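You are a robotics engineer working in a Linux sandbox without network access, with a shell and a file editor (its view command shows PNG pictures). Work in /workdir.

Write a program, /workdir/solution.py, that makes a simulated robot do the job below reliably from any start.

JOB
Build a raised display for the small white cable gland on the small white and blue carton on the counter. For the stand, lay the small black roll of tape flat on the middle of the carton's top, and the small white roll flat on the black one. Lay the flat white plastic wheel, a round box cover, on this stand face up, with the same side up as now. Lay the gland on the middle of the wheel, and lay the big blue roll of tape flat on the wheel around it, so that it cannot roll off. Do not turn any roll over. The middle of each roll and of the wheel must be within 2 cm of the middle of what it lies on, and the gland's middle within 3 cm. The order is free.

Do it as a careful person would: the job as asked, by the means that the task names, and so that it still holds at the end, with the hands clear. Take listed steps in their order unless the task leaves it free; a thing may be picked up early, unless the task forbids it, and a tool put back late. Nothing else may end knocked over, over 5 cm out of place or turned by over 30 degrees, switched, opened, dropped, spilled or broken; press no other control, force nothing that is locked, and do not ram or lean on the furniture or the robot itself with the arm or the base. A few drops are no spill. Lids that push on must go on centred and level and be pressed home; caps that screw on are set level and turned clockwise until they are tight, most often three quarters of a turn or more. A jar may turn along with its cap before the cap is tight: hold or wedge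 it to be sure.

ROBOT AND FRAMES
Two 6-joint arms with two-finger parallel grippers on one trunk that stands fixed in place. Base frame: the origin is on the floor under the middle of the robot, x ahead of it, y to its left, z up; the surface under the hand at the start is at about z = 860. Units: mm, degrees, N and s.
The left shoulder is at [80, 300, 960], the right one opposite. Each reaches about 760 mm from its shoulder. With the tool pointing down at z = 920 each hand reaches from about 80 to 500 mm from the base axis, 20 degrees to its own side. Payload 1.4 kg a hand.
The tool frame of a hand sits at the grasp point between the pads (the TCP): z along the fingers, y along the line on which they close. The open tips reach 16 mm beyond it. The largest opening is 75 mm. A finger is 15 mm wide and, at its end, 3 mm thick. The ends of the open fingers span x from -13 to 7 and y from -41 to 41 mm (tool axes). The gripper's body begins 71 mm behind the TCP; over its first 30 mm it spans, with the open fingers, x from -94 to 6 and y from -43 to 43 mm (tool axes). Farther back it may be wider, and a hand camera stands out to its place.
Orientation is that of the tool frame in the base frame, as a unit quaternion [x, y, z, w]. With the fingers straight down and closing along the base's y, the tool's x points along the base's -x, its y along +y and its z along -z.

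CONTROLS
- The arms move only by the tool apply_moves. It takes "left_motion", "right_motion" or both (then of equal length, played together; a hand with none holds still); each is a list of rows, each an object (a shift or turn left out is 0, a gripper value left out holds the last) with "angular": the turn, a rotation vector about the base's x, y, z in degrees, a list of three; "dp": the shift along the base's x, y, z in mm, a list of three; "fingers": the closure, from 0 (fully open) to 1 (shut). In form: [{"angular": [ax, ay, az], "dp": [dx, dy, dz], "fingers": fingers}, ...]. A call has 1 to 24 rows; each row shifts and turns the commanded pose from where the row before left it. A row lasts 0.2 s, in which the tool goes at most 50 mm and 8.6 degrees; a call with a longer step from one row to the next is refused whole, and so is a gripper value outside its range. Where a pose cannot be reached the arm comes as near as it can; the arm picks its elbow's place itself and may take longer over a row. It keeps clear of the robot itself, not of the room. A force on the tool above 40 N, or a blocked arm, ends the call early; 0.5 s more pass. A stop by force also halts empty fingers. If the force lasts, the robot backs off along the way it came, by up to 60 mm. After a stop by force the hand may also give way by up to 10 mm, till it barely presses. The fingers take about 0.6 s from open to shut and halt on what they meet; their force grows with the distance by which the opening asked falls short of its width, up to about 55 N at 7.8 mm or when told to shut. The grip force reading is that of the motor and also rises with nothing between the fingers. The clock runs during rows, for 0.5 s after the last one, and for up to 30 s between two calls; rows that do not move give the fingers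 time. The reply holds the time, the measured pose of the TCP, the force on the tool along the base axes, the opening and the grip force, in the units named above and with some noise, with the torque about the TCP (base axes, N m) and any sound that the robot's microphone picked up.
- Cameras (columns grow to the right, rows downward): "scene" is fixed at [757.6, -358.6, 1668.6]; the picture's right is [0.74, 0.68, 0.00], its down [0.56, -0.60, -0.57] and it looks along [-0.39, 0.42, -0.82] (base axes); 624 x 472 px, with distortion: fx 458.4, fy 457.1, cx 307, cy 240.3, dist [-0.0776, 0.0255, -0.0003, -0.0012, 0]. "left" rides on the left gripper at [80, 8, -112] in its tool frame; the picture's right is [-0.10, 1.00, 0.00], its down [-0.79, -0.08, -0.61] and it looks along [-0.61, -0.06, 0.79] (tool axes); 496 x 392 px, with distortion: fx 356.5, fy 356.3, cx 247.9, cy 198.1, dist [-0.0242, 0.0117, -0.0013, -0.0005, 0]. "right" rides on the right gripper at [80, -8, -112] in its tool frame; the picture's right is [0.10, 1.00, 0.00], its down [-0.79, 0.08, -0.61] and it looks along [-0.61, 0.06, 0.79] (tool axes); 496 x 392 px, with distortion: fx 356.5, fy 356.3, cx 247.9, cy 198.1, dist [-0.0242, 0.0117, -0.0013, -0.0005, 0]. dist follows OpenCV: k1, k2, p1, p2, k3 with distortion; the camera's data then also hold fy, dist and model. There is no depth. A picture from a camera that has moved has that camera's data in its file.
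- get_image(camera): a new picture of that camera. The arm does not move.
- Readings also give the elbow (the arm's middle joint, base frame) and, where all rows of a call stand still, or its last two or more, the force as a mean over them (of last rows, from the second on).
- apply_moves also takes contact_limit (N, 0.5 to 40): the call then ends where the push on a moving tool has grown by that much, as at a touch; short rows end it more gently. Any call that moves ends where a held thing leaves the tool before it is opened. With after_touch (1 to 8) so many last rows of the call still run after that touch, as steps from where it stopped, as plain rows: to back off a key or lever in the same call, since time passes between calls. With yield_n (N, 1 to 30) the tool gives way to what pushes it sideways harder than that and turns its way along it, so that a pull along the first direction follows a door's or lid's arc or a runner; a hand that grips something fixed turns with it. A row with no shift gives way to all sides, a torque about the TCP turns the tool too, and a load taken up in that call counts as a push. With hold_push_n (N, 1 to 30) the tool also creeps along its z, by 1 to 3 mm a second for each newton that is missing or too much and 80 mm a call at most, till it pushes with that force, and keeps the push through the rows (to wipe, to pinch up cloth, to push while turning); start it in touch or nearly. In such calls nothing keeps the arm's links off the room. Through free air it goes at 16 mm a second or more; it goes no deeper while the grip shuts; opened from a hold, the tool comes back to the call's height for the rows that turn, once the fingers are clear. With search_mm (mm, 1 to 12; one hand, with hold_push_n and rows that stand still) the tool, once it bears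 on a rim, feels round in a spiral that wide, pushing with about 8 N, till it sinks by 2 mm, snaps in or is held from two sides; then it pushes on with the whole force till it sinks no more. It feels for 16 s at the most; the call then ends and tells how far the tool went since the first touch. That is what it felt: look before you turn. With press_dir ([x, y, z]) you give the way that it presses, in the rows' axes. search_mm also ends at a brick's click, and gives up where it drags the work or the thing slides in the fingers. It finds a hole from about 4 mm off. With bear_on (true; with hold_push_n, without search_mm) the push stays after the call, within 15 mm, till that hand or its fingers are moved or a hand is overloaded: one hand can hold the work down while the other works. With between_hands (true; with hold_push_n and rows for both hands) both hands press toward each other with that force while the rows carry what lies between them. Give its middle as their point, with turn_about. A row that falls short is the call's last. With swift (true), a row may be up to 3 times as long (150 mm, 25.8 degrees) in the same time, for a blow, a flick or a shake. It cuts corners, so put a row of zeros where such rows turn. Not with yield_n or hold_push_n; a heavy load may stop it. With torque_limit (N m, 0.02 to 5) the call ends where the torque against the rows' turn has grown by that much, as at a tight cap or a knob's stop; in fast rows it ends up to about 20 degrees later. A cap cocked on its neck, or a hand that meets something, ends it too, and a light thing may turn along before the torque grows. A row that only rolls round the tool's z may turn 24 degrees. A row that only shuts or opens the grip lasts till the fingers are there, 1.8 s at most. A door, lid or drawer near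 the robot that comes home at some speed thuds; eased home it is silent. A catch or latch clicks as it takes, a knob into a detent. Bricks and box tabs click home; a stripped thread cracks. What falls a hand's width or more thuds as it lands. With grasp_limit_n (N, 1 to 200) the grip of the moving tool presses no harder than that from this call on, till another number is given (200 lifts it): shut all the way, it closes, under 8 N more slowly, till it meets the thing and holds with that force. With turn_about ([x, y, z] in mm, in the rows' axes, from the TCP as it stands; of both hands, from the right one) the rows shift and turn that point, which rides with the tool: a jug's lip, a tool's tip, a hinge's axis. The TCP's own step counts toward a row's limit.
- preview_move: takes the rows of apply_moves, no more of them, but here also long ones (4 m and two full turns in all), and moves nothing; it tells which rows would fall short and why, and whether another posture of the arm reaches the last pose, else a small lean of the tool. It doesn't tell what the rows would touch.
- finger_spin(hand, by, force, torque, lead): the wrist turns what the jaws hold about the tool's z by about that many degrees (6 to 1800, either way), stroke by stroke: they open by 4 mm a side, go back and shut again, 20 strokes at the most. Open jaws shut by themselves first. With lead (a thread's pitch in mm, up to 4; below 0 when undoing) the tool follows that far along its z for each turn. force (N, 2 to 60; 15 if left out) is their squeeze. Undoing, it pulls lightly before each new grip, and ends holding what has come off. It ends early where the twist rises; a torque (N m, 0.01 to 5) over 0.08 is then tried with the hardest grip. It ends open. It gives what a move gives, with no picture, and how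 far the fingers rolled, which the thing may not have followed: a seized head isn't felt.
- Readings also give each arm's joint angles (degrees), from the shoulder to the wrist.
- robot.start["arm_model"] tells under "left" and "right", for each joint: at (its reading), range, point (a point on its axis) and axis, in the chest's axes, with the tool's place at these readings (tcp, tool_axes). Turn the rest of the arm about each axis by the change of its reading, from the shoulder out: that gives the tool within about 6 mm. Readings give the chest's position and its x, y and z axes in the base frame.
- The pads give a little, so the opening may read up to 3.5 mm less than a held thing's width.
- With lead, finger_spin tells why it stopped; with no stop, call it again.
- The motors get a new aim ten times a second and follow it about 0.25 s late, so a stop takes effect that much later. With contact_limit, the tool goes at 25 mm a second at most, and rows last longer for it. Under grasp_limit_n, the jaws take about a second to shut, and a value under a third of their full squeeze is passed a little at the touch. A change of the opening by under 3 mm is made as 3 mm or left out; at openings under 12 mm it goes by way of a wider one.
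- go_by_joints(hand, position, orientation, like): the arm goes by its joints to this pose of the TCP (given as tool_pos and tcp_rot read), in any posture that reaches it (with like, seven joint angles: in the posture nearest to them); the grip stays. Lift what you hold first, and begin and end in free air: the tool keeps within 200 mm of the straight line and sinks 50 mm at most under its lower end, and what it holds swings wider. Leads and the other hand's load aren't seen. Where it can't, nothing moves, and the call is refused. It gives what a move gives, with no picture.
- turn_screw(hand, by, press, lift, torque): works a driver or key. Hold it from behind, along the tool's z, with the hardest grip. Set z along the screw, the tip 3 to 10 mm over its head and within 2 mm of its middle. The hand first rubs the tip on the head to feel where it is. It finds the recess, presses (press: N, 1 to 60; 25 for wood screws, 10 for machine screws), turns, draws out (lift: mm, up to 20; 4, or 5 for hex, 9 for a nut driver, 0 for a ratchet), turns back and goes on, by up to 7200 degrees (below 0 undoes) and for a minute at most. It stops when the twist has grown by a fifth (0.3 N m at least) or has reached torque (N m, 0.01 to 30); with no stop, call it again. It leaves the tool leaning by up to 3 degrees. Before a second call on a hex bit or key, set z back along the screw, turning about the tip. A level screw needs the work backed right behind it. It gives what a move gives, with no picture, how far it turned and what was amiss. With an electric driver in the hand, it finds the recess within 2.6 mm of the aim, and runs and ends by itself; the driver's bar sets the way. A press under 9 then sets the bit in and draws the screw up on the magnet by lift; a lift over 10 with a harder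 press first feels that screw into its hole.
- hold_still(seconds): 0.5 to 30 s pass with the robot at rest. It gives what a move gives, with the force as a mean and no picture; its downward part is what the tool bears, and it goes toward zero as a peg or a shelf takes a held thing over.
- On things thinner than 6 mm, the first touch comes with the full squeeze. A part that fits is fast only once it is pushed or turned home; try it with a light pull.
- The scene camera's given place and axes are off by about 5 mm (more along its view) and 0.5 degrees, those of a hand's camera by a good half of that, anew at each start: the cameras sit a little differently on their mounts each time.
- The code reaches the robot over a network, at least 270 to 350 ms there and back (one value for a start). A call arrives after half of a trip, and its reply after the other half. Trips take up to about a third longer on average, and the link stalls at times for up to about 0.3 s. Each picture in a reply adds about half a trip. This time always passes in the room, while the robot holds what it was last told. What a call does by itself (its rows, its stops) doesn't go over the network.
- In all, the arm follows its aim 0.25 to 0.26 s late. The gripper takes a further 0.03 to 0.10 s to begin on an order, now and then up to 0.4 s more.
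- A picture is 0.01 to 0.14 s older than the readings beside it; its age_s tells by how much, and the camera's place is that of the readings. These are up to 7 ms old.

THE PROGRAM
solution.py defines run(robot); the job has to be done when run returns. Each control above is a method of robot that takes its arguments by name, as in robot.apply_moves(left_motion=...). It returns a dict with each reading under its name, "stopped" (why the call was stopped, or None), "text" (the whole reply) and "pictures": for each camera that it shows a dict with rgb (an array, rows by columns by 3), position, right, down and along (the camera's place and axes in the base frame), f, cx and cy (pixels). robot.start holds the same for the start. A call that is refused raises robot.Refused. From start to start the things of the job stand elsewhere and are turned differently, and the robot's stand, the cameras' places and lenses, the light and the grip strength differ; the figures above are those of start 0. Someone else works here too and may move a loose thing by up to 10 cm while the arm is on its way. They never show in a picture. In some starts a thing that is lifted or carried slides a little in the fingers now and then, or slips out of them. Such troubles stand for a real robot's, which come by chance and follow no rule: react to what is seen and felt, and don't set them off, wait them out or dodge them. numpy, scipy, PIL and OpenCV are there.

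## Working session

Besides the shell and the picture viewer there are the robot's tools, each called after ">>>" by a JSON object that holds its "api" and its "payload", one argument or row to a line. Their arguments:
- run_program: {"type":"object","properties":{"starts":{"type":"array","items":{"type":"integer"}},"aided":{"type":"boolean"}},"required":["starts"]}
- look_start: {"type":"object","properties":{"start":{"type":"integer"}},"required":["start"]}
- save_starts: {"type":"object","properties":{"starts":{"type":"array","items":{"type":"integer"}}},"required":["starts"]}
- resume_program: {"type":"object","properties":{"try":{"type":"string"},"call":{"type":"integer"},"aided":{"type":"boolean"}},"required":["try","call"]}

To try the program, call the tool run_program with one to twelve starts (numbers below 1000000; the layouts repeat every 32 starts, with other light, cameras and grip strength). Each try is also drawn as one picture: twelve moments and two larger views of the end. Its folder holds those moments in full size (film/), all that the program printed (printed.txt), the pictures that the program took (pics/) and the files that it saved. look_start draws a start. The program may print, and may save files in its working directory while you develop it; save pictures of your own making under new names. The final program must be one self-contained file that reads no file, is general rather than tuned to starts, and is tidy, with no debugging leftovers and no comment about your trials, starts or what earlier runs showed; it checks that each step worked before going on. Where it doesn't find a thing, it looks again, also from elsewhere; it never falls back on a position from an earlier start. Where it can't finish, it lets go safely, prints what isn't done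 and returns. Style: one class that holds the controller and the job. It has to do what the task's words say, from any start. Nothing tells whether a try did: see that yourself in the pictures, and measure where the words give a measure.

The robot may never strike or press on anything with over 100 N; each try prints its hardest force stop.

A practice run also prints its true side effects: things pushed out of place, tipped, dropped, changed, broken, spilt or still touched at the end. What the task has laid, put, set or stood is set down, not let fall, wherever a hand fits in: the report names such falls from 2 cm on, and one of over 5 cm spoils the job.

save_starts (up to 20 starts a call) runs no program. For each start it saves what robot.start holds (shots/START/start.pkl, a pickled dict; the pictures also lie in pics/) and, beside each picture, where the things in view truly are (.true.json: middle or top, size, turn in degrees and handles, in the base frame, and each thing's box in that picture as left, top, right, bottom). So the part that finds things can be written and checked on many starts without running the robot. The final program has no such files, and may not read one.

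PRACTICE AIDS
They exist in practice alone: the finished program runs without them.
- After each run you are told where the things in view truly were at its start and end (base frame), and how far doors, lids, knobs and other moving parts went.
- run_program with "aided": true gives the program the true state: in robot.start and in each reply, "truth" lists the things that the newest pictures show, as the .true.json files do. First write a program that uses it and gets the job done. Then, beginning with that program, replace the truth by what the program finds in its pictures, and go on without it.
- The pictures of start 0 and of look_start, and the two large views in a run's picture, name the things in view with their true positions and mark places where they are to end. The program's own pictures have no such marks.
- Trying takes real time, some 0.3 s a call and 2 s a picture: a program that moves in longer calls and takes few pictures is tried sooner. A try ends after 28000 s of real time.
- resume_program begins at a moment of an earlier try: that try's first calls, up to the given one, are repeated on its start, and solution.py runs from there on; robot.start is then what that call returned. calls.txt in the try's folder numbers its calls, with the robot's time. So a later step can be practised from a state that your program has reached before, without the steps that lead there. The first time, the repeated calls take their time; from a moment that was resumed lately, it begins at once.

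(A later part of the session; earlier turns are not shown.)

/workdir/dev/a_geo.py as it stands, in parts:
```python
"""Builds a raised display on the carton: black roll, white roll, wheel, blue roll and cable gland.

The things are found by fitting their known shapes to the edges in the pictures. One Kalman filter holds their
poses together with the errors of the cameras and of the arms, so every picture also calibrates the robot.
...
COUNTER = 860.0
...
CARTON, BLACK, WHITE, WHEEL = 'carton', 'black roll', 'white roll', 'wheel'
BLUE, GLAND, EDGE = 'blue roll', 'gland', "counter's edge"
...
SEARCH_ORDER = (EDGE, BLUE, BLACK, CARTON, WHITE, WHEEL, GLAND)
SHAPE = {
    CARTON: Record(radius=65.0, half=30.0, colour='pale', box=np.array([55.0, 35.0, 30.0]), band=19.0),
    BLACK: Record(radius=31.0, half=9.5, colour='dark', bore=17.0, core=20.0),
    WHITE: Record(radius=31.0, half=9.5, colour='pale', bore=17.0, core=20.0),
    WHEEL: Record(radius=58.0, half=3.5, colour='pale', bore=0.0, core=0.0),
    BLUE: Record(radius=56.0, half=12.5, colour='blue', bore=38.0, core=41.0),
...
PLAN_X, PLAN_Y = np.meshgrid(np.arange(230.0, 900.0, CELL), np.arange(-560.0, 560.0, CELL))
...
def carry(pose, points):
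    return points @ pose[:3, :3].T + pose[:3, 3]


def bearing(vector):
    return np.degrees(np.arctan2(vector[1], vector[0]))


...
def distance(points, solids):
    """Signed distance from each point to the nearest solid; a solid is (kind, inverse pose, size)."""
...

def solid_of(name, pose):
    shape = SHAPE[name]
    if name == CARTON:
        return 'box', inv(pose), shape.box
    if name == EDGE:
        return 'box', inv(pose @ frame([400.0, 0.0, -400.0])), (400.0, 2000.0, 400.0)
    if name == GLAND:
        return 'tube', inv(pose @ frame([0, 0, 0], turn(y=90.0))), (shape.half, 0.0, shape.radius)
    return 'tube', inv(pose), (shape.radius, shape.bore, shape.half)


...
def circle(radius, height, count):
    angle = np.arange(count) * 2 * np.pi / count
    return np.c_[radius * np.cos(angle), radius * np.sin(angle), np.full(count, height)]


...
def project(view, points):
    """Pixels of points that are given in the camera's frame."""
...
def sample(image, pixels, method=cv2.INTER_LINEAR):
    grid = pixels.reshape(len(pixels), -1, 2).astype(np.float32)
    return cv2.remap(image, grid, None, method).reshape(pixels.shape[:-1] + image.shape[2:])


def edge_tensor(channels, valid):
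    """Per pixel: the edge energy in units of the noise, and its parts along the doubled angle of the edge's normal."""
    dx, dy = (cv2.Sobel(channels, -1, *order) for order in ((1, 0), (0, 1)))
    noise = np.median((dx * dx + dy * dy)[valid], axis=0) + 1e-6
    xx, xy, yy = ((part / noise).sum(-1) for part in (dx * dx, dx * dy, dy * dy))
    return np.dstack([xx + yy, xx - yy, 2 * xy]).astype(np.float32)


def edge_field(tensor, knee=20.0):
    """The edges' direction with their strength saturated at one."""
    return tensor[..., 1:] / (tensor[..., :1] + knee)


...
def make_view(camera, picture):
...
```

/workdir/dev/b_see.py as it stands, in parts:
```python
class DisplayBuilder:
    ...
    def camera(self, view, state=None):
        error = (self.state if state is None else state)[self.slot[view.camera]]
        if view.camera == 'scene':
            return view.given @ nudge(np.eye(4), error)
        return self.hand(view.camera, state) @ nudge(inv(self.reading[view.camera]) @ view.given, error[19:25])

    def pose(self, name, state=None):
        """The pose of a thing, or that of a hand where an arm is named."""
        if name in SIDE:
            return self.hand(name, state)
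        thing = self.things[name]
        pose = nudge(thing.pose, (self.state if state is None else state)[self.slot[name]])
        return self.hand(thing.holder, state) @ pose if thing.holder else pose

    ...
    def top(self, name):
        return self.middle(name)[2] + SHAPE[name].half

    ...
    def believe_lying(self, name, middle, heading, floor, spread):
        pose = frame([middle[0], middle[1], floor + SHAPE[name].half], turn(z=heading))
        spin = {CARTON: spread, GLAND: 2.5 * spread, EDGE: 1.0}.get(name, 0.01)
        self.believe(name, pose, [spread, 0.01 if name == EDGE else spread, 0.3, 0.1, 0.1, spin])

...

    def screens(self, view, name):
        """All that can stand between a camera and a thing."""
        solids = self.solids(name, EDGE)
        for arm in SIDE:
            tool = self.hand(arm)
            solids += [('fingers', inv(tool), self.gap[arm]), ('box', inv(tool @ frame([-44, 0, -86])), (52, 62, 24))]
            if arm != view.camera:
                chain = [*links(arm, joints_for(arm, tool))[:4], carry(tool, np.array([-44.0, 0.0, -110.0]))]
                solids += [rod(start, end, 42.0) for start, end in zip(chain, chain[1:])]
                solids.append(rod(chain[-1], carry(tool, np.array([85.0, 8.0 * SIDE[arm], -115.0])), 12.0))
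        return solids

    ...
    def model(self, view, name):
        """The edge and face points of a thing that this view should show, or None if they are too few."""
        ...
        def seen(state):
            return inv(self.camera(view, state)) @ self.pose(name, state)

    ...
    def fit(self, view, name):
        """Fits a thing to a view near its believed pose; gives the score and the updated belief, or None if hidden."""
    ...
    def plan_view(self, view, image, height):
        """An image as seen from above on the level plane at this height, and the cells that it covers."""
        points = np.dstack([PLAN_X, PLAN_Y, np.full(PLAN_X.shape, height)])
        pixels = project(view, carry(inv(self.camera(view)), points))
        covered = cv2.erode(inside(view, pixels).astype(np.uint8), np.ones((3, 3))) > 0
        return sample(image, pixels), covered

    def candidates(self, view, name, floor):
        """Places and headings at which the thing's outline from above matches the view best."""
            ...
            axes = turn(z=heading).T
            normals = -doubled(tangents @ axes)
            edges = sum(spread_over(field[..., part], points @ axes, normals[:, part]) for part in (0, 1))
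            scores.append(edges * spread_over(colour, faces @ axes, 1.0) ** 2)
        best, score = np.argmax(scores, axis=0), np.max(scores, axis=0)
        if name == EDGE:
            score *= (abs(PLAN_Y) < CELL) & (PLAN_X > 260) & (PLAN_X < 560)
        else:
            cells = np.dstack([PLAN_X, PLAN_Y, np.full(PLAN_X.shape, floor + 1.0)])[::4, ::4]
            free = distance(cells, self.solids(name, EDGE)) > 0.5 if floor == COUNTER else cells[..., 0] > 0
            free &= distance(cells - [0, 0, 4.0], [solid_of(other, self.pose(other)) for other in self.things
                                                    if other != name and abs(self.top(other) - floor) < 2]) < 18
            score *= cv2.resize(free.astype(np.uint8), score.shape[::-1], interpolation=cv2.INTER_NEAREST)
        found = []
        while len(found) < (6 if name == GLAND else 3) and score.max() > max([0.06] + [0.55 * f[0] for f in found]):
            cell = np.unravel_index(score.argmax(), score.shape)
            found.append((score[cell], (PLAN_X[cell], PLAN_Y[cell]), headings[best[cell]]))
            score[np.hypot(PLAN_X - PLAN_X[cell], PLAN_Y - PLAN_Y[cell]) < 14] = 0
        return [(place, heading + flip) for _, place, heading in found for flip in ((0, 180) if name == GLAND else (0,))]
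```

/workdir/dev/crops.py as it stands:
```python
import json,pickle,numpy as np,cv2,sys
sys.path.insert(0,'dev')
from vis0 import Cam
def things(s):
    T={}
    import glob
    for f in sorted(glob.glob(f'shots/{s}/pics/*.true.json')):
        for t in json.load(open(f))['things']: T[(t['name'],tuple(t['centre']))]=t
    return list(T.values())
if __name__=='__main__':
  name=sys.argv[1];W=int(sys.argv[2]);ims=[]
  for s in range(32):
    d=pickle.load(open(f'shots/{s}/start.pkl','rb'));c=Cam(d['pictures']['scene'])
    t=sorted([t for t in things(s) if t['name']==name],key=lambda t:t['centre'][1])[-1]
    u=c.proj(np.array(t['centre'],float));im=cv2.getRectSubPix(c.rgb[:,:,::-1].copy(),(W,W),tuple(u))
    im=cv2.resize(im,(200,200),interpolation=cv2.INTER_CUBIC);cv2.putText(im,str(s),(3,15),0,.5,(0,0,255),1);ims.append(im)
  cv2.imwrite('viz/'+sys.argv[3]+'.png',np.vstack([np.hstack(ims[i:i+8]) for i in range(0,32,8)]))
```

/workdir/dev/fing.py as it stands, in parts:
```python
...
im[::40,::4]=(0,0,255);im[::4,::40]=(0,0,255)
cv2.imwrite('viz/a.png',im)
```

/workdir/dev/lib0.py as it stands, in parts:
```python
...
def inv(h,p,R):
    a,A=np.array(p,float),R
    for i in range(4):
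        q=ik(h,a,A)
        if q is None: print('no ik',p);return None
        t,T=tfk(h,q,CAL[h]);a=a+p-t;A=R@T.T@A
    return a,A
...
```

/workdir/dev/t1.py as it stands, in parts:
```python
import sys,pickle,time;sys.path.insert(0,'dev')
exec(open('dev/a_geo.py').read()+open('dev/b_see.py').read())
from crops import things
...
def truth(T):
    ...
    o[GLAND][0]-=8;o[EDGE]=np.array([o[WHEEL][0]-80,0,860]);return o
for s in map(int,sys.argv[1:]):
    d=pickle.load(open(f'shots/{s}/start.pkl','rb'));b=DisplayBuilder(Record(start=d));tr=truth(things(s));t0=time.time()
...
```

```bash
cd /workdir; python - <<'E'
import re
s=open('dev/b_see.py').read()
old=s[s.index("            cells = np.dstack([PLAN_X, PLAN_Y, np.full(PLAN_X.shape, floor + 1.0)])"):s.index("        found = []")]
new="""            cells = np.dstack([PLAN_X, PLAN_Y, np.full(PLAN_X.shape, floor + 3.0)])[::2, ::2]
            free = self.room_for(name, cells) > -6.0
            score *= cv2.resize(free.astype(np.uint8), score.shape[::-1], interpolation=cv2.INTER_NEAREST)
"""
s=s.replace(old,new)
s=s.replace('''    def screens(self''','''    def room_for(self, name, points):
        """How much room a thing would have beside others at these points, which lie just above a level surface."""
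        floor, least = points[..., 2].min(), {CARTON: 35.0, GLAND: SHAPE[GLAND].half}.get(name, SHAPE[name].radius)
        lying = [other for other in self.things if other != name and not self.things[other].holder]
        beside = [solid_of(other, self.pose(other), filled=name != GLAND) for other in lying
                  if 0 < self.top(other) - floor < 2 * SHAPE[other].half]
        below = [solid_of(other, self.pose(other), filled=True) for other in lying if -6 < self.top(other) - floor < 0]
        return np.where(distance(points, below) < 9.0, distance(points, beside) - least, -1e3)

    def screens(self''')
open('dev/b_see.py','w').write(s)
s=open('dev/a_geo.py').read()
s=s.replace("def solid_of(name, pose):","def solid_of(name, pose, filled=False):").replace("(shape.radius, shape.bore, shape.half)","(shape.radius, 0.0 if filled else shape.bore, shape.half)")
open('dev/a_geo.py','w').write(s)
E
cat > dev/t2.py <<'E'
import sys,pickle,time;sys.path.insert(0,'dev')
exec(open('dev/a_geo.py').read()+open('dev/b_see.py').read())
from crops import things
ims=[]
for s in (2,7,10,12,19,29):
    d=pickle.load(open(f'shots/{s}/start.pkl','rb'));b=DisplayBuilder(Record(start=d));v=make_view('scene',d['pictures']['scene'])
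    t=[t for t in things(s) if t['name']=='cable gland'][0]
    b.believe_lying(GLAND,np.array(t['centre'])-[8,0,0],0,COUNTER,2.);f=b.fit(v,GLAND);b.state=f.state;m=b.model(v,GLAND)
    u=project(v,carry(inv(b.camera(v))@b.pose(GLAND),m.points));c=np.round(u.mean(0)).astype(int)-[32,24]
    im=cv2.resize(d['pictures']['scene']['rgb'][c[1]:c[1]+48,c[0]:c[0]+64,::-1],None,fx=10,fy=10,interpolation=cv2.INTER_CUBIC)
    for p in u: cv2.circle(im,tuple(((p-c+.5)*10).astype(int)),2,(0,0,255),-1)
    ims.append(im)
d=pickle.load(open(f'shots/30/start.pkl','rb'));b=DisplayBuilder(Record(start=d));v=make_view('scene',d['pictures']['scene'])
pv=[b.plan_view(v,d['pictures']['scene']['rgb'],860.)[0][...,::-1].transpose(1,0,2)];print(b.candidates(v,EDGE,COUNTER),[(t['name'],t['centre']) for t in things(30) if 'butt' not in t['name']])
ch,cov=b.plan_view(v,v.channels,860.);f=edge_field(edge_tensor(ch,cov));pv.append(np.dstack([np.clip(128+127*f[...,0].T,0,255).astype(np.uint8)]*3))
f=v.field;pv.append(cv2.resize(np.dstack([np.clip(128+127*f[...,0],0,255).astype(np.uint8)]*3),(560,335)))
cv2.imwrite('viz/a.png',np.vstack([np.hstack(ims[:3]),np.hstack(ims[3:]),cv2.resize(np.hstack(pv),(1920,383))]))
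E
python dev/t2.py
```

```text
[((np.float64(494.0), np.float64(0.0)), np.float64(-3.0)), ((np.float64(508.0), np.float64(0.0)), np.float64(3.75)), ((np.float64(552.0), np.float64(0.0)), np.float64(-3.0))] [('insulating tape', [421.0, -13.0, 869.0]), ('network plug box', [681.0, -35.0, 890.0]), ('insulating tape', [477.0, 248.0, 869.0]), ('white junction box cover', [470.0, -170.0, 863.0]), ('cable gland', [618.0, 150.0, 870.0]), ('masking tape', [645.0, -231.0, 872.0]), ('gland nut', [588.0, 151.0, 868.0]), ('remote control', [605.0, -456.0, 871.0]), ('left cupboard left door', [422.0, 292.0, 448.0])]
```

View /workdir/viz/a.png

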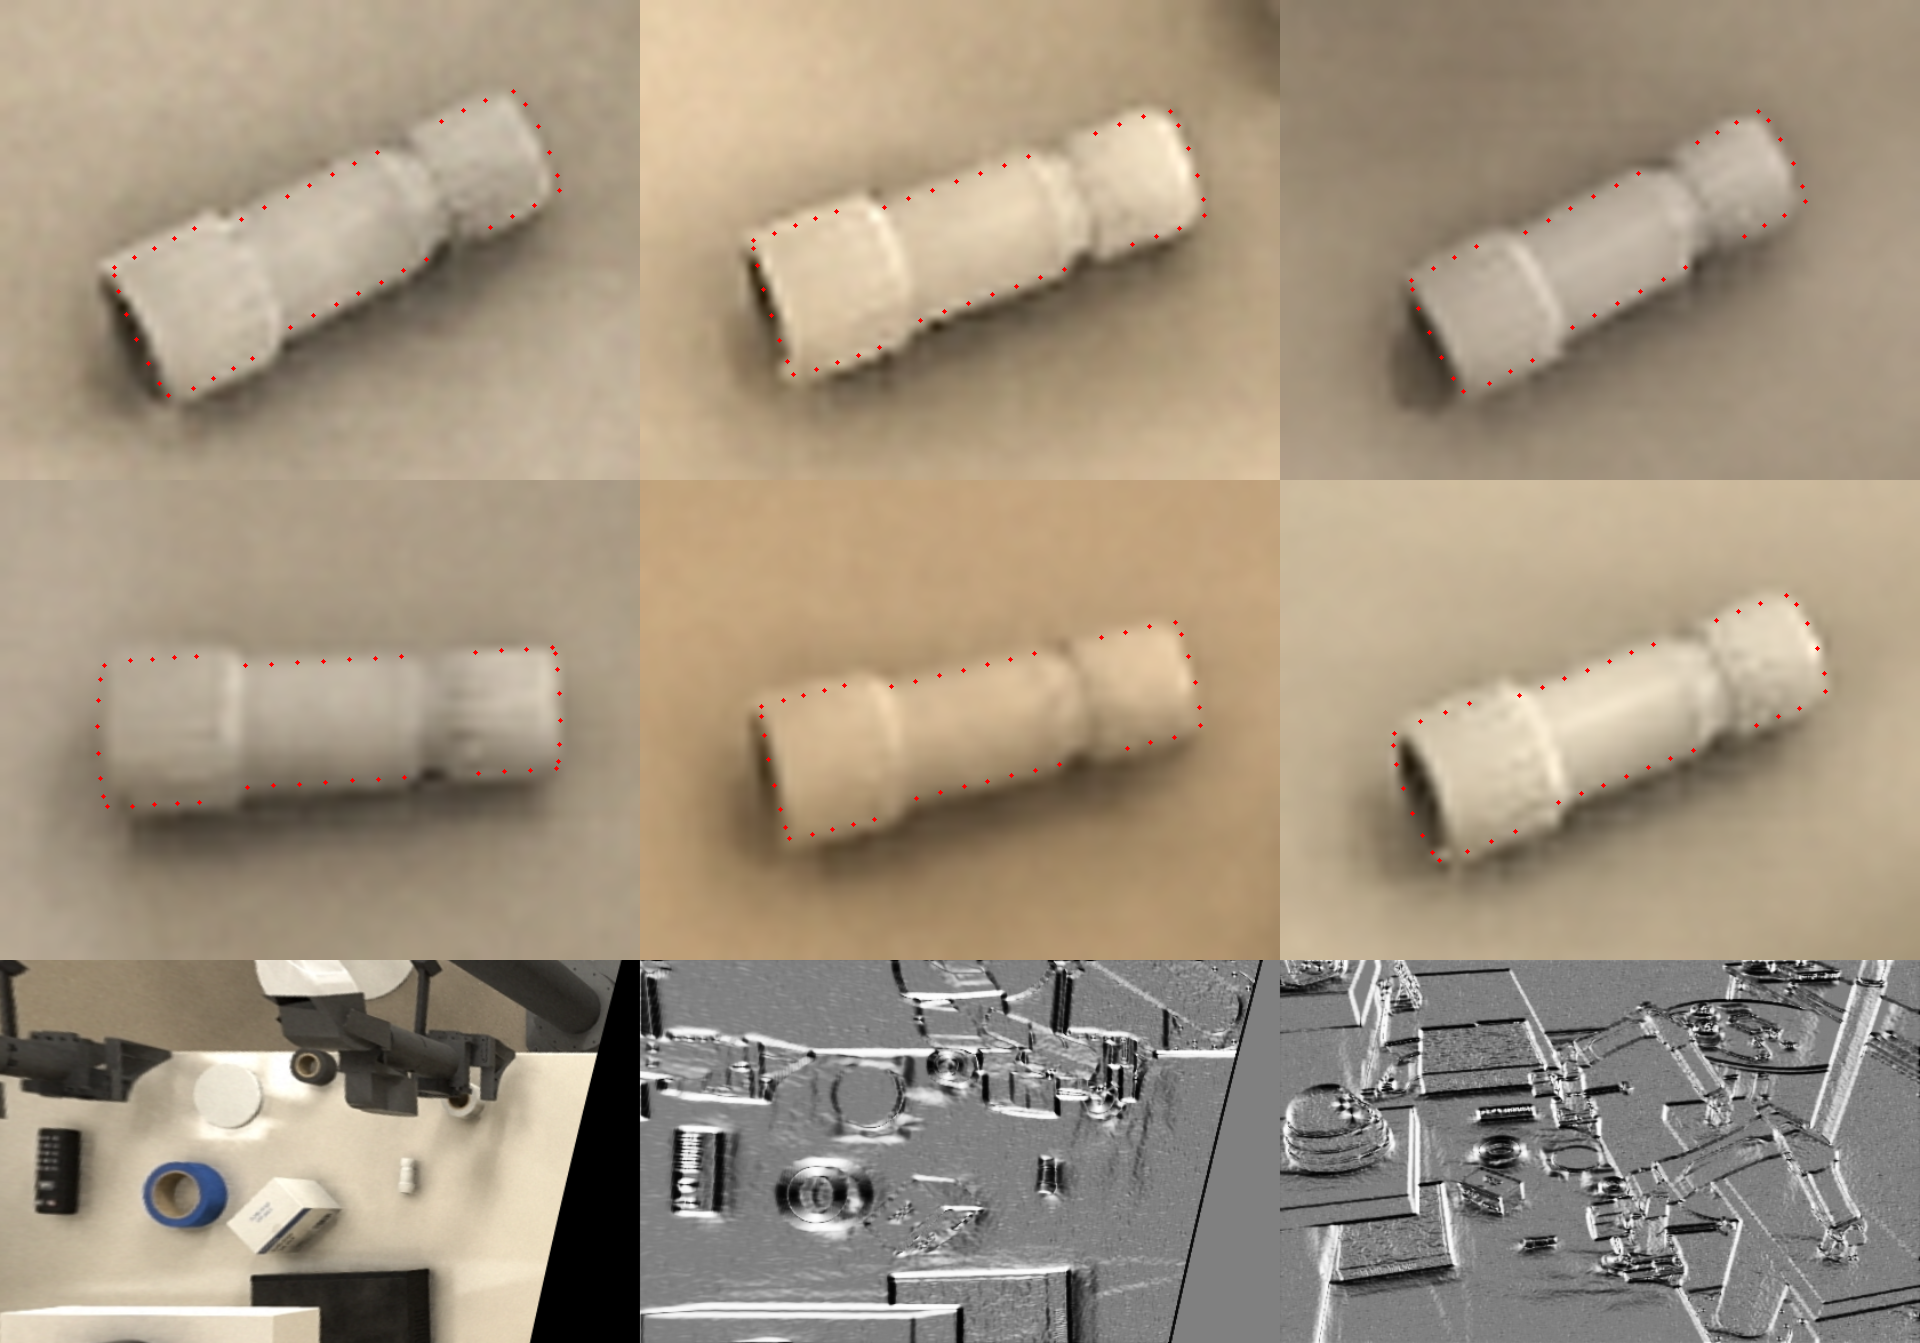

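```bash
cd /workdir; sed -i 's/GLAND_PARTS = .*/GLAND_PARTS = ((7.8, -30.0, -16.5), (8.2, -13.0, 15.0), (9.9, 15.0, 30.0))/' dev/a_geo.py; sed -i 's/<28,i,f/<36,i,f/' dev/t1.py; python dev/t1.py $(seq 0 15) > /tmp/o1 2>&1 & python dev/t1.py $(seq 16 31) > /tmp/o2 2>&1; wait; cat /tmp/o1 /tmp/o2 | sed 's/count[^b]*blue/blue/' | cut -c1-3,32-200; cat runs/009_start2/calls.txt | tail -5 | cut -c1-300; ls runs/009_start2; grep -h -i "stop\|blocked" runs/00[5-8]*/printed.txt | cut -c1-300 | head
```

```text
0 b.00  carto 0.80/0.00  white 0.67/0.00  wheel 0.79/0.00  gland 0.00/0.56! 3.3s
1 b.00  carto 0.81/0.00  white 0.75/0.00  wheel 0.70/0.00  gland 0.63/0.59  3.0s
2 b.00  carto 0.76/0.00  white 0.00/0.21! wheel 0.83/0.00  gland 0.72/0.60  3.1s
3 b.00  carto 0.87/0.84  white 0.00/0.36! wheel 0.90/0.00  gland 0.68/0.63  2.9s
4 b.00  carto 0.84/0.00  white 0.79/0.00  wheel 0.70/0.00  gland 0.61/0.54  2.8s
5 b.00  carto 0.85/0.00  white 0.77/0.00  wheel 0.70/0.24  gland 0.58/0.53  2.9s
6 b.00  carto 0.84/0.00  white 0.00/0.34! wheel 0.77/0.00  gland 0.67/0.57  2.9s
7 b.00  carto 0.87/0.36  white 0.71/0.00  wheel 0.78/0.00  gland 0.80/0.33  3.1s
8 b.00  carto 0.81/0.00  white 0.76/0.00  wheel 0.82/0.00  gland 0.71/0.48  3.1s
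9 b.00  carto 0.92/0.65  white 0.78/0.00  wheel 0.89/0.30  gland 0.64/0.62  3.0s
10 0.00  carto 0.88/0.62  white 0.75/0.00  wheel 0.87/0.00  gland 0.79/0.51  3.0s
11 0.00  carto 0.79/0.30  white 0.00/0.17! wheel 0.76/0.00  gland 0.59/0.52  3.1s
12 0.00  carto 0.81/0.00  white 0.73/0.00  wheel 0.83/0.00  gland 0.72/0.50  3.1s
13 0.00  carto 0.80/0.00  white 0.68/0.00  wheel 0.81/0.00  gland 0.69/0.54  3.1s
14 0.00  carto 0.77/0.38  white 0.67/0.00  wheel 0.82/0.00  gland 0.47/0.53! 3.1s
15 0.00  carto 0.85/0.43  white 0.77/0.00  wheel 0.82/0.00  gland 0.57/0.53  3.0s
16 0.28  carto 0.89/0.36  white 0.75/0.00  wheel 0.88/0.00  gland 0.57/0.60! 3.3s
17 0.00  carto 0.83/0.58  white 0.00/0.28! wheel 0.87/0.00  gland 0.60/0.56  3.0s
18 0.00  carto 0.86/0.38  white 0.73/0.00  wheel 0.86/0.00  gland 0.51/0.51  3.0s
19 0.00  carto 0.90/0.42  white 0.66/0.00  wheel 0.81/0.00  gland 0.82/0.33  3.0s
20 0.00  carto 0.86/0.42  white 0.72/0.00  wheel 0.00/0.36! gland 0.59/0.43  2.9s
21 0.00  carto 0.85/0.50  white 0.77/0.00  wheel 0.86/0.00  gland 0.56/0.48  2.8s
22 0.00  carto 0.86/0.00  white 0.75/0.00  wheel 0.61/0.21  gland 0.55/0.49  2.9s
23 0.00  carto 0.81/0.24  white 0.77/0.00  wheel 0.80/0.00  gland 0.00/0.59! 3.1s
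24 0.00  carto 0.89/0.00  white 0.75/0.00  wheel 0.00/0.53! gland 0.58/0.65! 3.0s
25 0.00  carto 0.81/0.00  white 0.66/0.19  wheel 0.84/0.00  gland 0.54/0.52  2.9s
26 0.00  carto 0.89/0.50  white 0.80/0.00  wheel 0.79/0.00  gland 0.64/0.59  3.0s
27 0.00  carto 0.85/0.84  white 0.69/0.33  wheel 0.74/0.64  gland 0.82/0.78  3.1s
28 0.00  carto 0.87/0.32  white 0.75/0.00  wheel 0.76/0.00  gland 0.66/0.50  3.0s
29 0.00  carto 0.85/0.58  white 0.68/0.00  wheel 0.87/0.00  gland 0.78/0.52  3.1s
30 0.00! carto 0.00/0.00! white 0.00/0.00! wheel 0.00/0.00! gland 0.00/0.00! 2.7s
31 0.00  carto 0.85/0.00  white 0.00/0.28! wheel 0.63/0.00  gland 0.73/0.59  3.1s
199 311.7 s apply_moves
200 314.2 s apply_moves
201 314.6 s get_image
202 319.9 s apply_moves
203 320.2 s get_image
calls.txt
film
film.png
log.pkl
pics
printed.txt
solution.py
STOP stopped in row 2 (left hand): the arm was blocked (hand on something outside); the commanded pose is now the measured one
    ['stops so far: 1']
    ['stops so far: 1']
    ['stops so far: 1']
    ['stops so far: 1']
    ['stops so far: 1']
    ['stops so far: 1']
{'stopped': None, 'text': 'every row is in reach', 'every row is in reach': '', 'truth': [{'name': 'insulating tape', 'centre': [581.0, 22.0, 929.0], 'size': [62.0, 62.0, 19.0], 'yaw': -143.0, 'tilt': 0, 'foot_top_z': [920.0, 939.0]}, {'name': 'network plug box', 'centre': [581.0, 24.0, 890.0], 'siz
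    ['stops so far: 1']
    ['stops so far: 1']
```

```bash
cd /workdir; cat > dev/t3.py <<'E'
import sys,pickle,time;sys.path.insert(0,'dev')
exec(open('dev/t1.py').read().split('for s in map')[0])
for s in map(int,sys.argv[1:]):
    d=pickle.load(open(f'shots/{s}/start.pkl','rb'));b=DisplayBuilder(Record(start=d));tr=truth(things(s));t0=time.time()
    v=make_view('scene',d['pictures']['scene']);out=[]
    for n in SEARCH_ORDER:
        res=[]
        for i,(pl,hd) in enumerate(b.candidates(v,n,COUNTER)):
            b.believe_lying(n,pl,hd,COUNTER,3.);f=b.fit(v,n)
            if f:
                st=b.state;b.state=f.state;T=b.pose(n);rel=inv(b.camera(v))@T;b.state=st
                res.append((f.score,norm((T[:2,3]-tr[n][:2]))<36,i,f,b.things[n],T,rel))
        good=[r for r in res if r[1]]
        if n==GLAND:
            res.sort(key=lambda r:-r[0]);seen=[]
            for r in res:
                if any(norm(r[5][:3,3]-q)<10 for q in seen) and not r[1]: continue
                seen.append(r[5][:3,3])
                if len(seen)>5: break
                xs=np.linspace(-24,24,9);g=lambda P:sample(v.channels[...,1],project(v,carry(r[6],np.array(P,float)))).mean()
                e=inv(r[6])[:3,3];side=np.cross([1,0,0],e);side/=norm(side)
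                a=g([[x,0,0] for x in xs]);o=[g([[x,0,0]+k*17*side for x in xs]) for k in(-1,1)]+[g([[k*44,y,0] for y in(-4,0,4)]) for k in(-1,1)]
                out.append(f"{'T' if r[1] else 'f'}{r[2]} {r[0]:.2f} h{bearing(r[5][:,0]):.0f} {1000*(a-np.array(o))}".replace('.0 ',' ')+('' if r[1] else str(r[5][:2,3].astype(int))))
        g=max(good,key=lambda r:r[0]) if good else None
        if g: b.things[n]=g[4];b.state,b.cover=g[3].state,g[3].cover
        else: b.things.pop(n,None)
    import re
    print(s,re.sub(r' +',' ',re.sub(r'(\d)\.\d([ \]])',r'\1\2',' | '.join(out[:4]))),flush=True)
E
python dev/t3.py 0 1 3 5 9 14 16 18 > /tmp/o1 2>&1 & python dev/t3.py 21 22 23 24 25 27 31 > /tmp/o2 2>&1; wait; cat /tmp/o1 /tmp/o2
```

```text
0 f2 0.56 h92 [ 33 79 92 -17. ][ 548 -129] | f4 0.54 h88 [116 48 110 -8. ][ 413 -127] | f1 0.54 h-176 [ 6 -6 -5. 4. ][869 -27] | f7 0.50 h-88 [ 56 106 4 16][ 414 -107]
1 T1 0.63 h-174 [76 74 91 60] | T0 0.60 h1 [75 76 61 92] | f2 0.59 h79 [59 36 75 51][ 491 -241] | f5 0.49 h-173 [18 6 -4 13][867 -13]
3 T3 0.68 h-173 [72 84 92. 83] | T2 0.63 h0 [88. 74 87 94] | f10 0.63 h88 [ 51 -59 -56 3][343 -81] | f6 0.56 h-1 [3 7 0 2][751 11]
5 T7 0.58 h179 [-21 -88 -12 -21] | T6 0.56 h4 [-81 -19 -21 -18] | T1 0.56 h-173 [92 72. 73 64. ] | f11 0.53 h-176 [-5 2 3 -2][821 -38]
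9 T0 0.64 h-0 [78 86 92 75] | f11 0.62 h-88 [-64 -12 1 0][ 383 -132] | T1 0.58 h-174 [82 76 71 90] | f9 0.51 h-177 [11 -3. 0 -1][870 -47]
14 f9 0.53 h-175 [11 1 -4 0][819 -40] | f1 0.51 h-173 [16 0 -2. 7][870 -38] | f7 0.48 h-173 [10 2 -1 11][798 -42] | T2 0.47 h0 [59 81 62 67. ]
16 f0 0.60 h99 [100 78 28 81. ][ 484 -202] | T7 0.57 h177 [61 50 69 61] | T6 0.55 h2 [52 66 67 70] | f9 0.47 h-176 [17 0 -4 3][870 -41]
18 T4 0.51 h4 [57 70 75 70] | f7 0.51 h-176 [13 3 0 13][806 9] | f9 0.50 h-176 [17 2 -0 -0][853 12] | f11 0.50 h-176 [14 2 1. 0][827 11]
21 T3 0.56 h-173 [69 67 76 61] | T2 0.53 h4 [67 70 60. 76] | T4 0.50 h0 [ -72 -18 -21 -105] | f7 0.48 h-176 [ 5 -4 -10 -2][870 -40]
22 T1 0.55 h-176 [88 73 78 68] | T0 0.54 h1 [74 89. 68 80] | f9 0.49 h-177 [11 6 -1 4][818 -34] | f4 0.45 h0 [ 1 15 1 3][870 -32]
23 f1 0.59 h-88 [116 245 167 -4][ 417 -122] | f6 0.55 h97 [ 47 66 6 106][ 549 -123] | f11 0.50 h-89 [108 231 73. 2][ 417 -136] | f2 0.50 h-1 [ -7 1 -14 -1][870 -38]
24 f4 0.65 h89 [-21 -73 -14 1][ 330 -181] | T2 0.58 h1 [59 49. 65 70] | T3 0.57 h-172 [52 57 65 64] | T8 0.52 h-0 [-74 -89 -9 -46]
25 T5 0.54 h-174 [78 56 58 54] | T4 0.53 h1 [60 83 57 62] | f7 0.52 h-175 [16 -0 5 6][871 121]
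27 T0 0.82 h-2 [83 66 60 72] | T1 0.81 h174 [65 82 71 60] | T11 0.78 h-3 [82 65 57 71] | T10 0.52 h172 [57 73 26 50]
31 T0 0.73 h-0 [76 65. 58 89] | T1 0.71 h-175 [63 74 87 57. ] | f3 0.59 h-88 [-52 -3 4 -24][339 -61] | f7 0.49 h-176 [14 -1 0 2][747 6]
```

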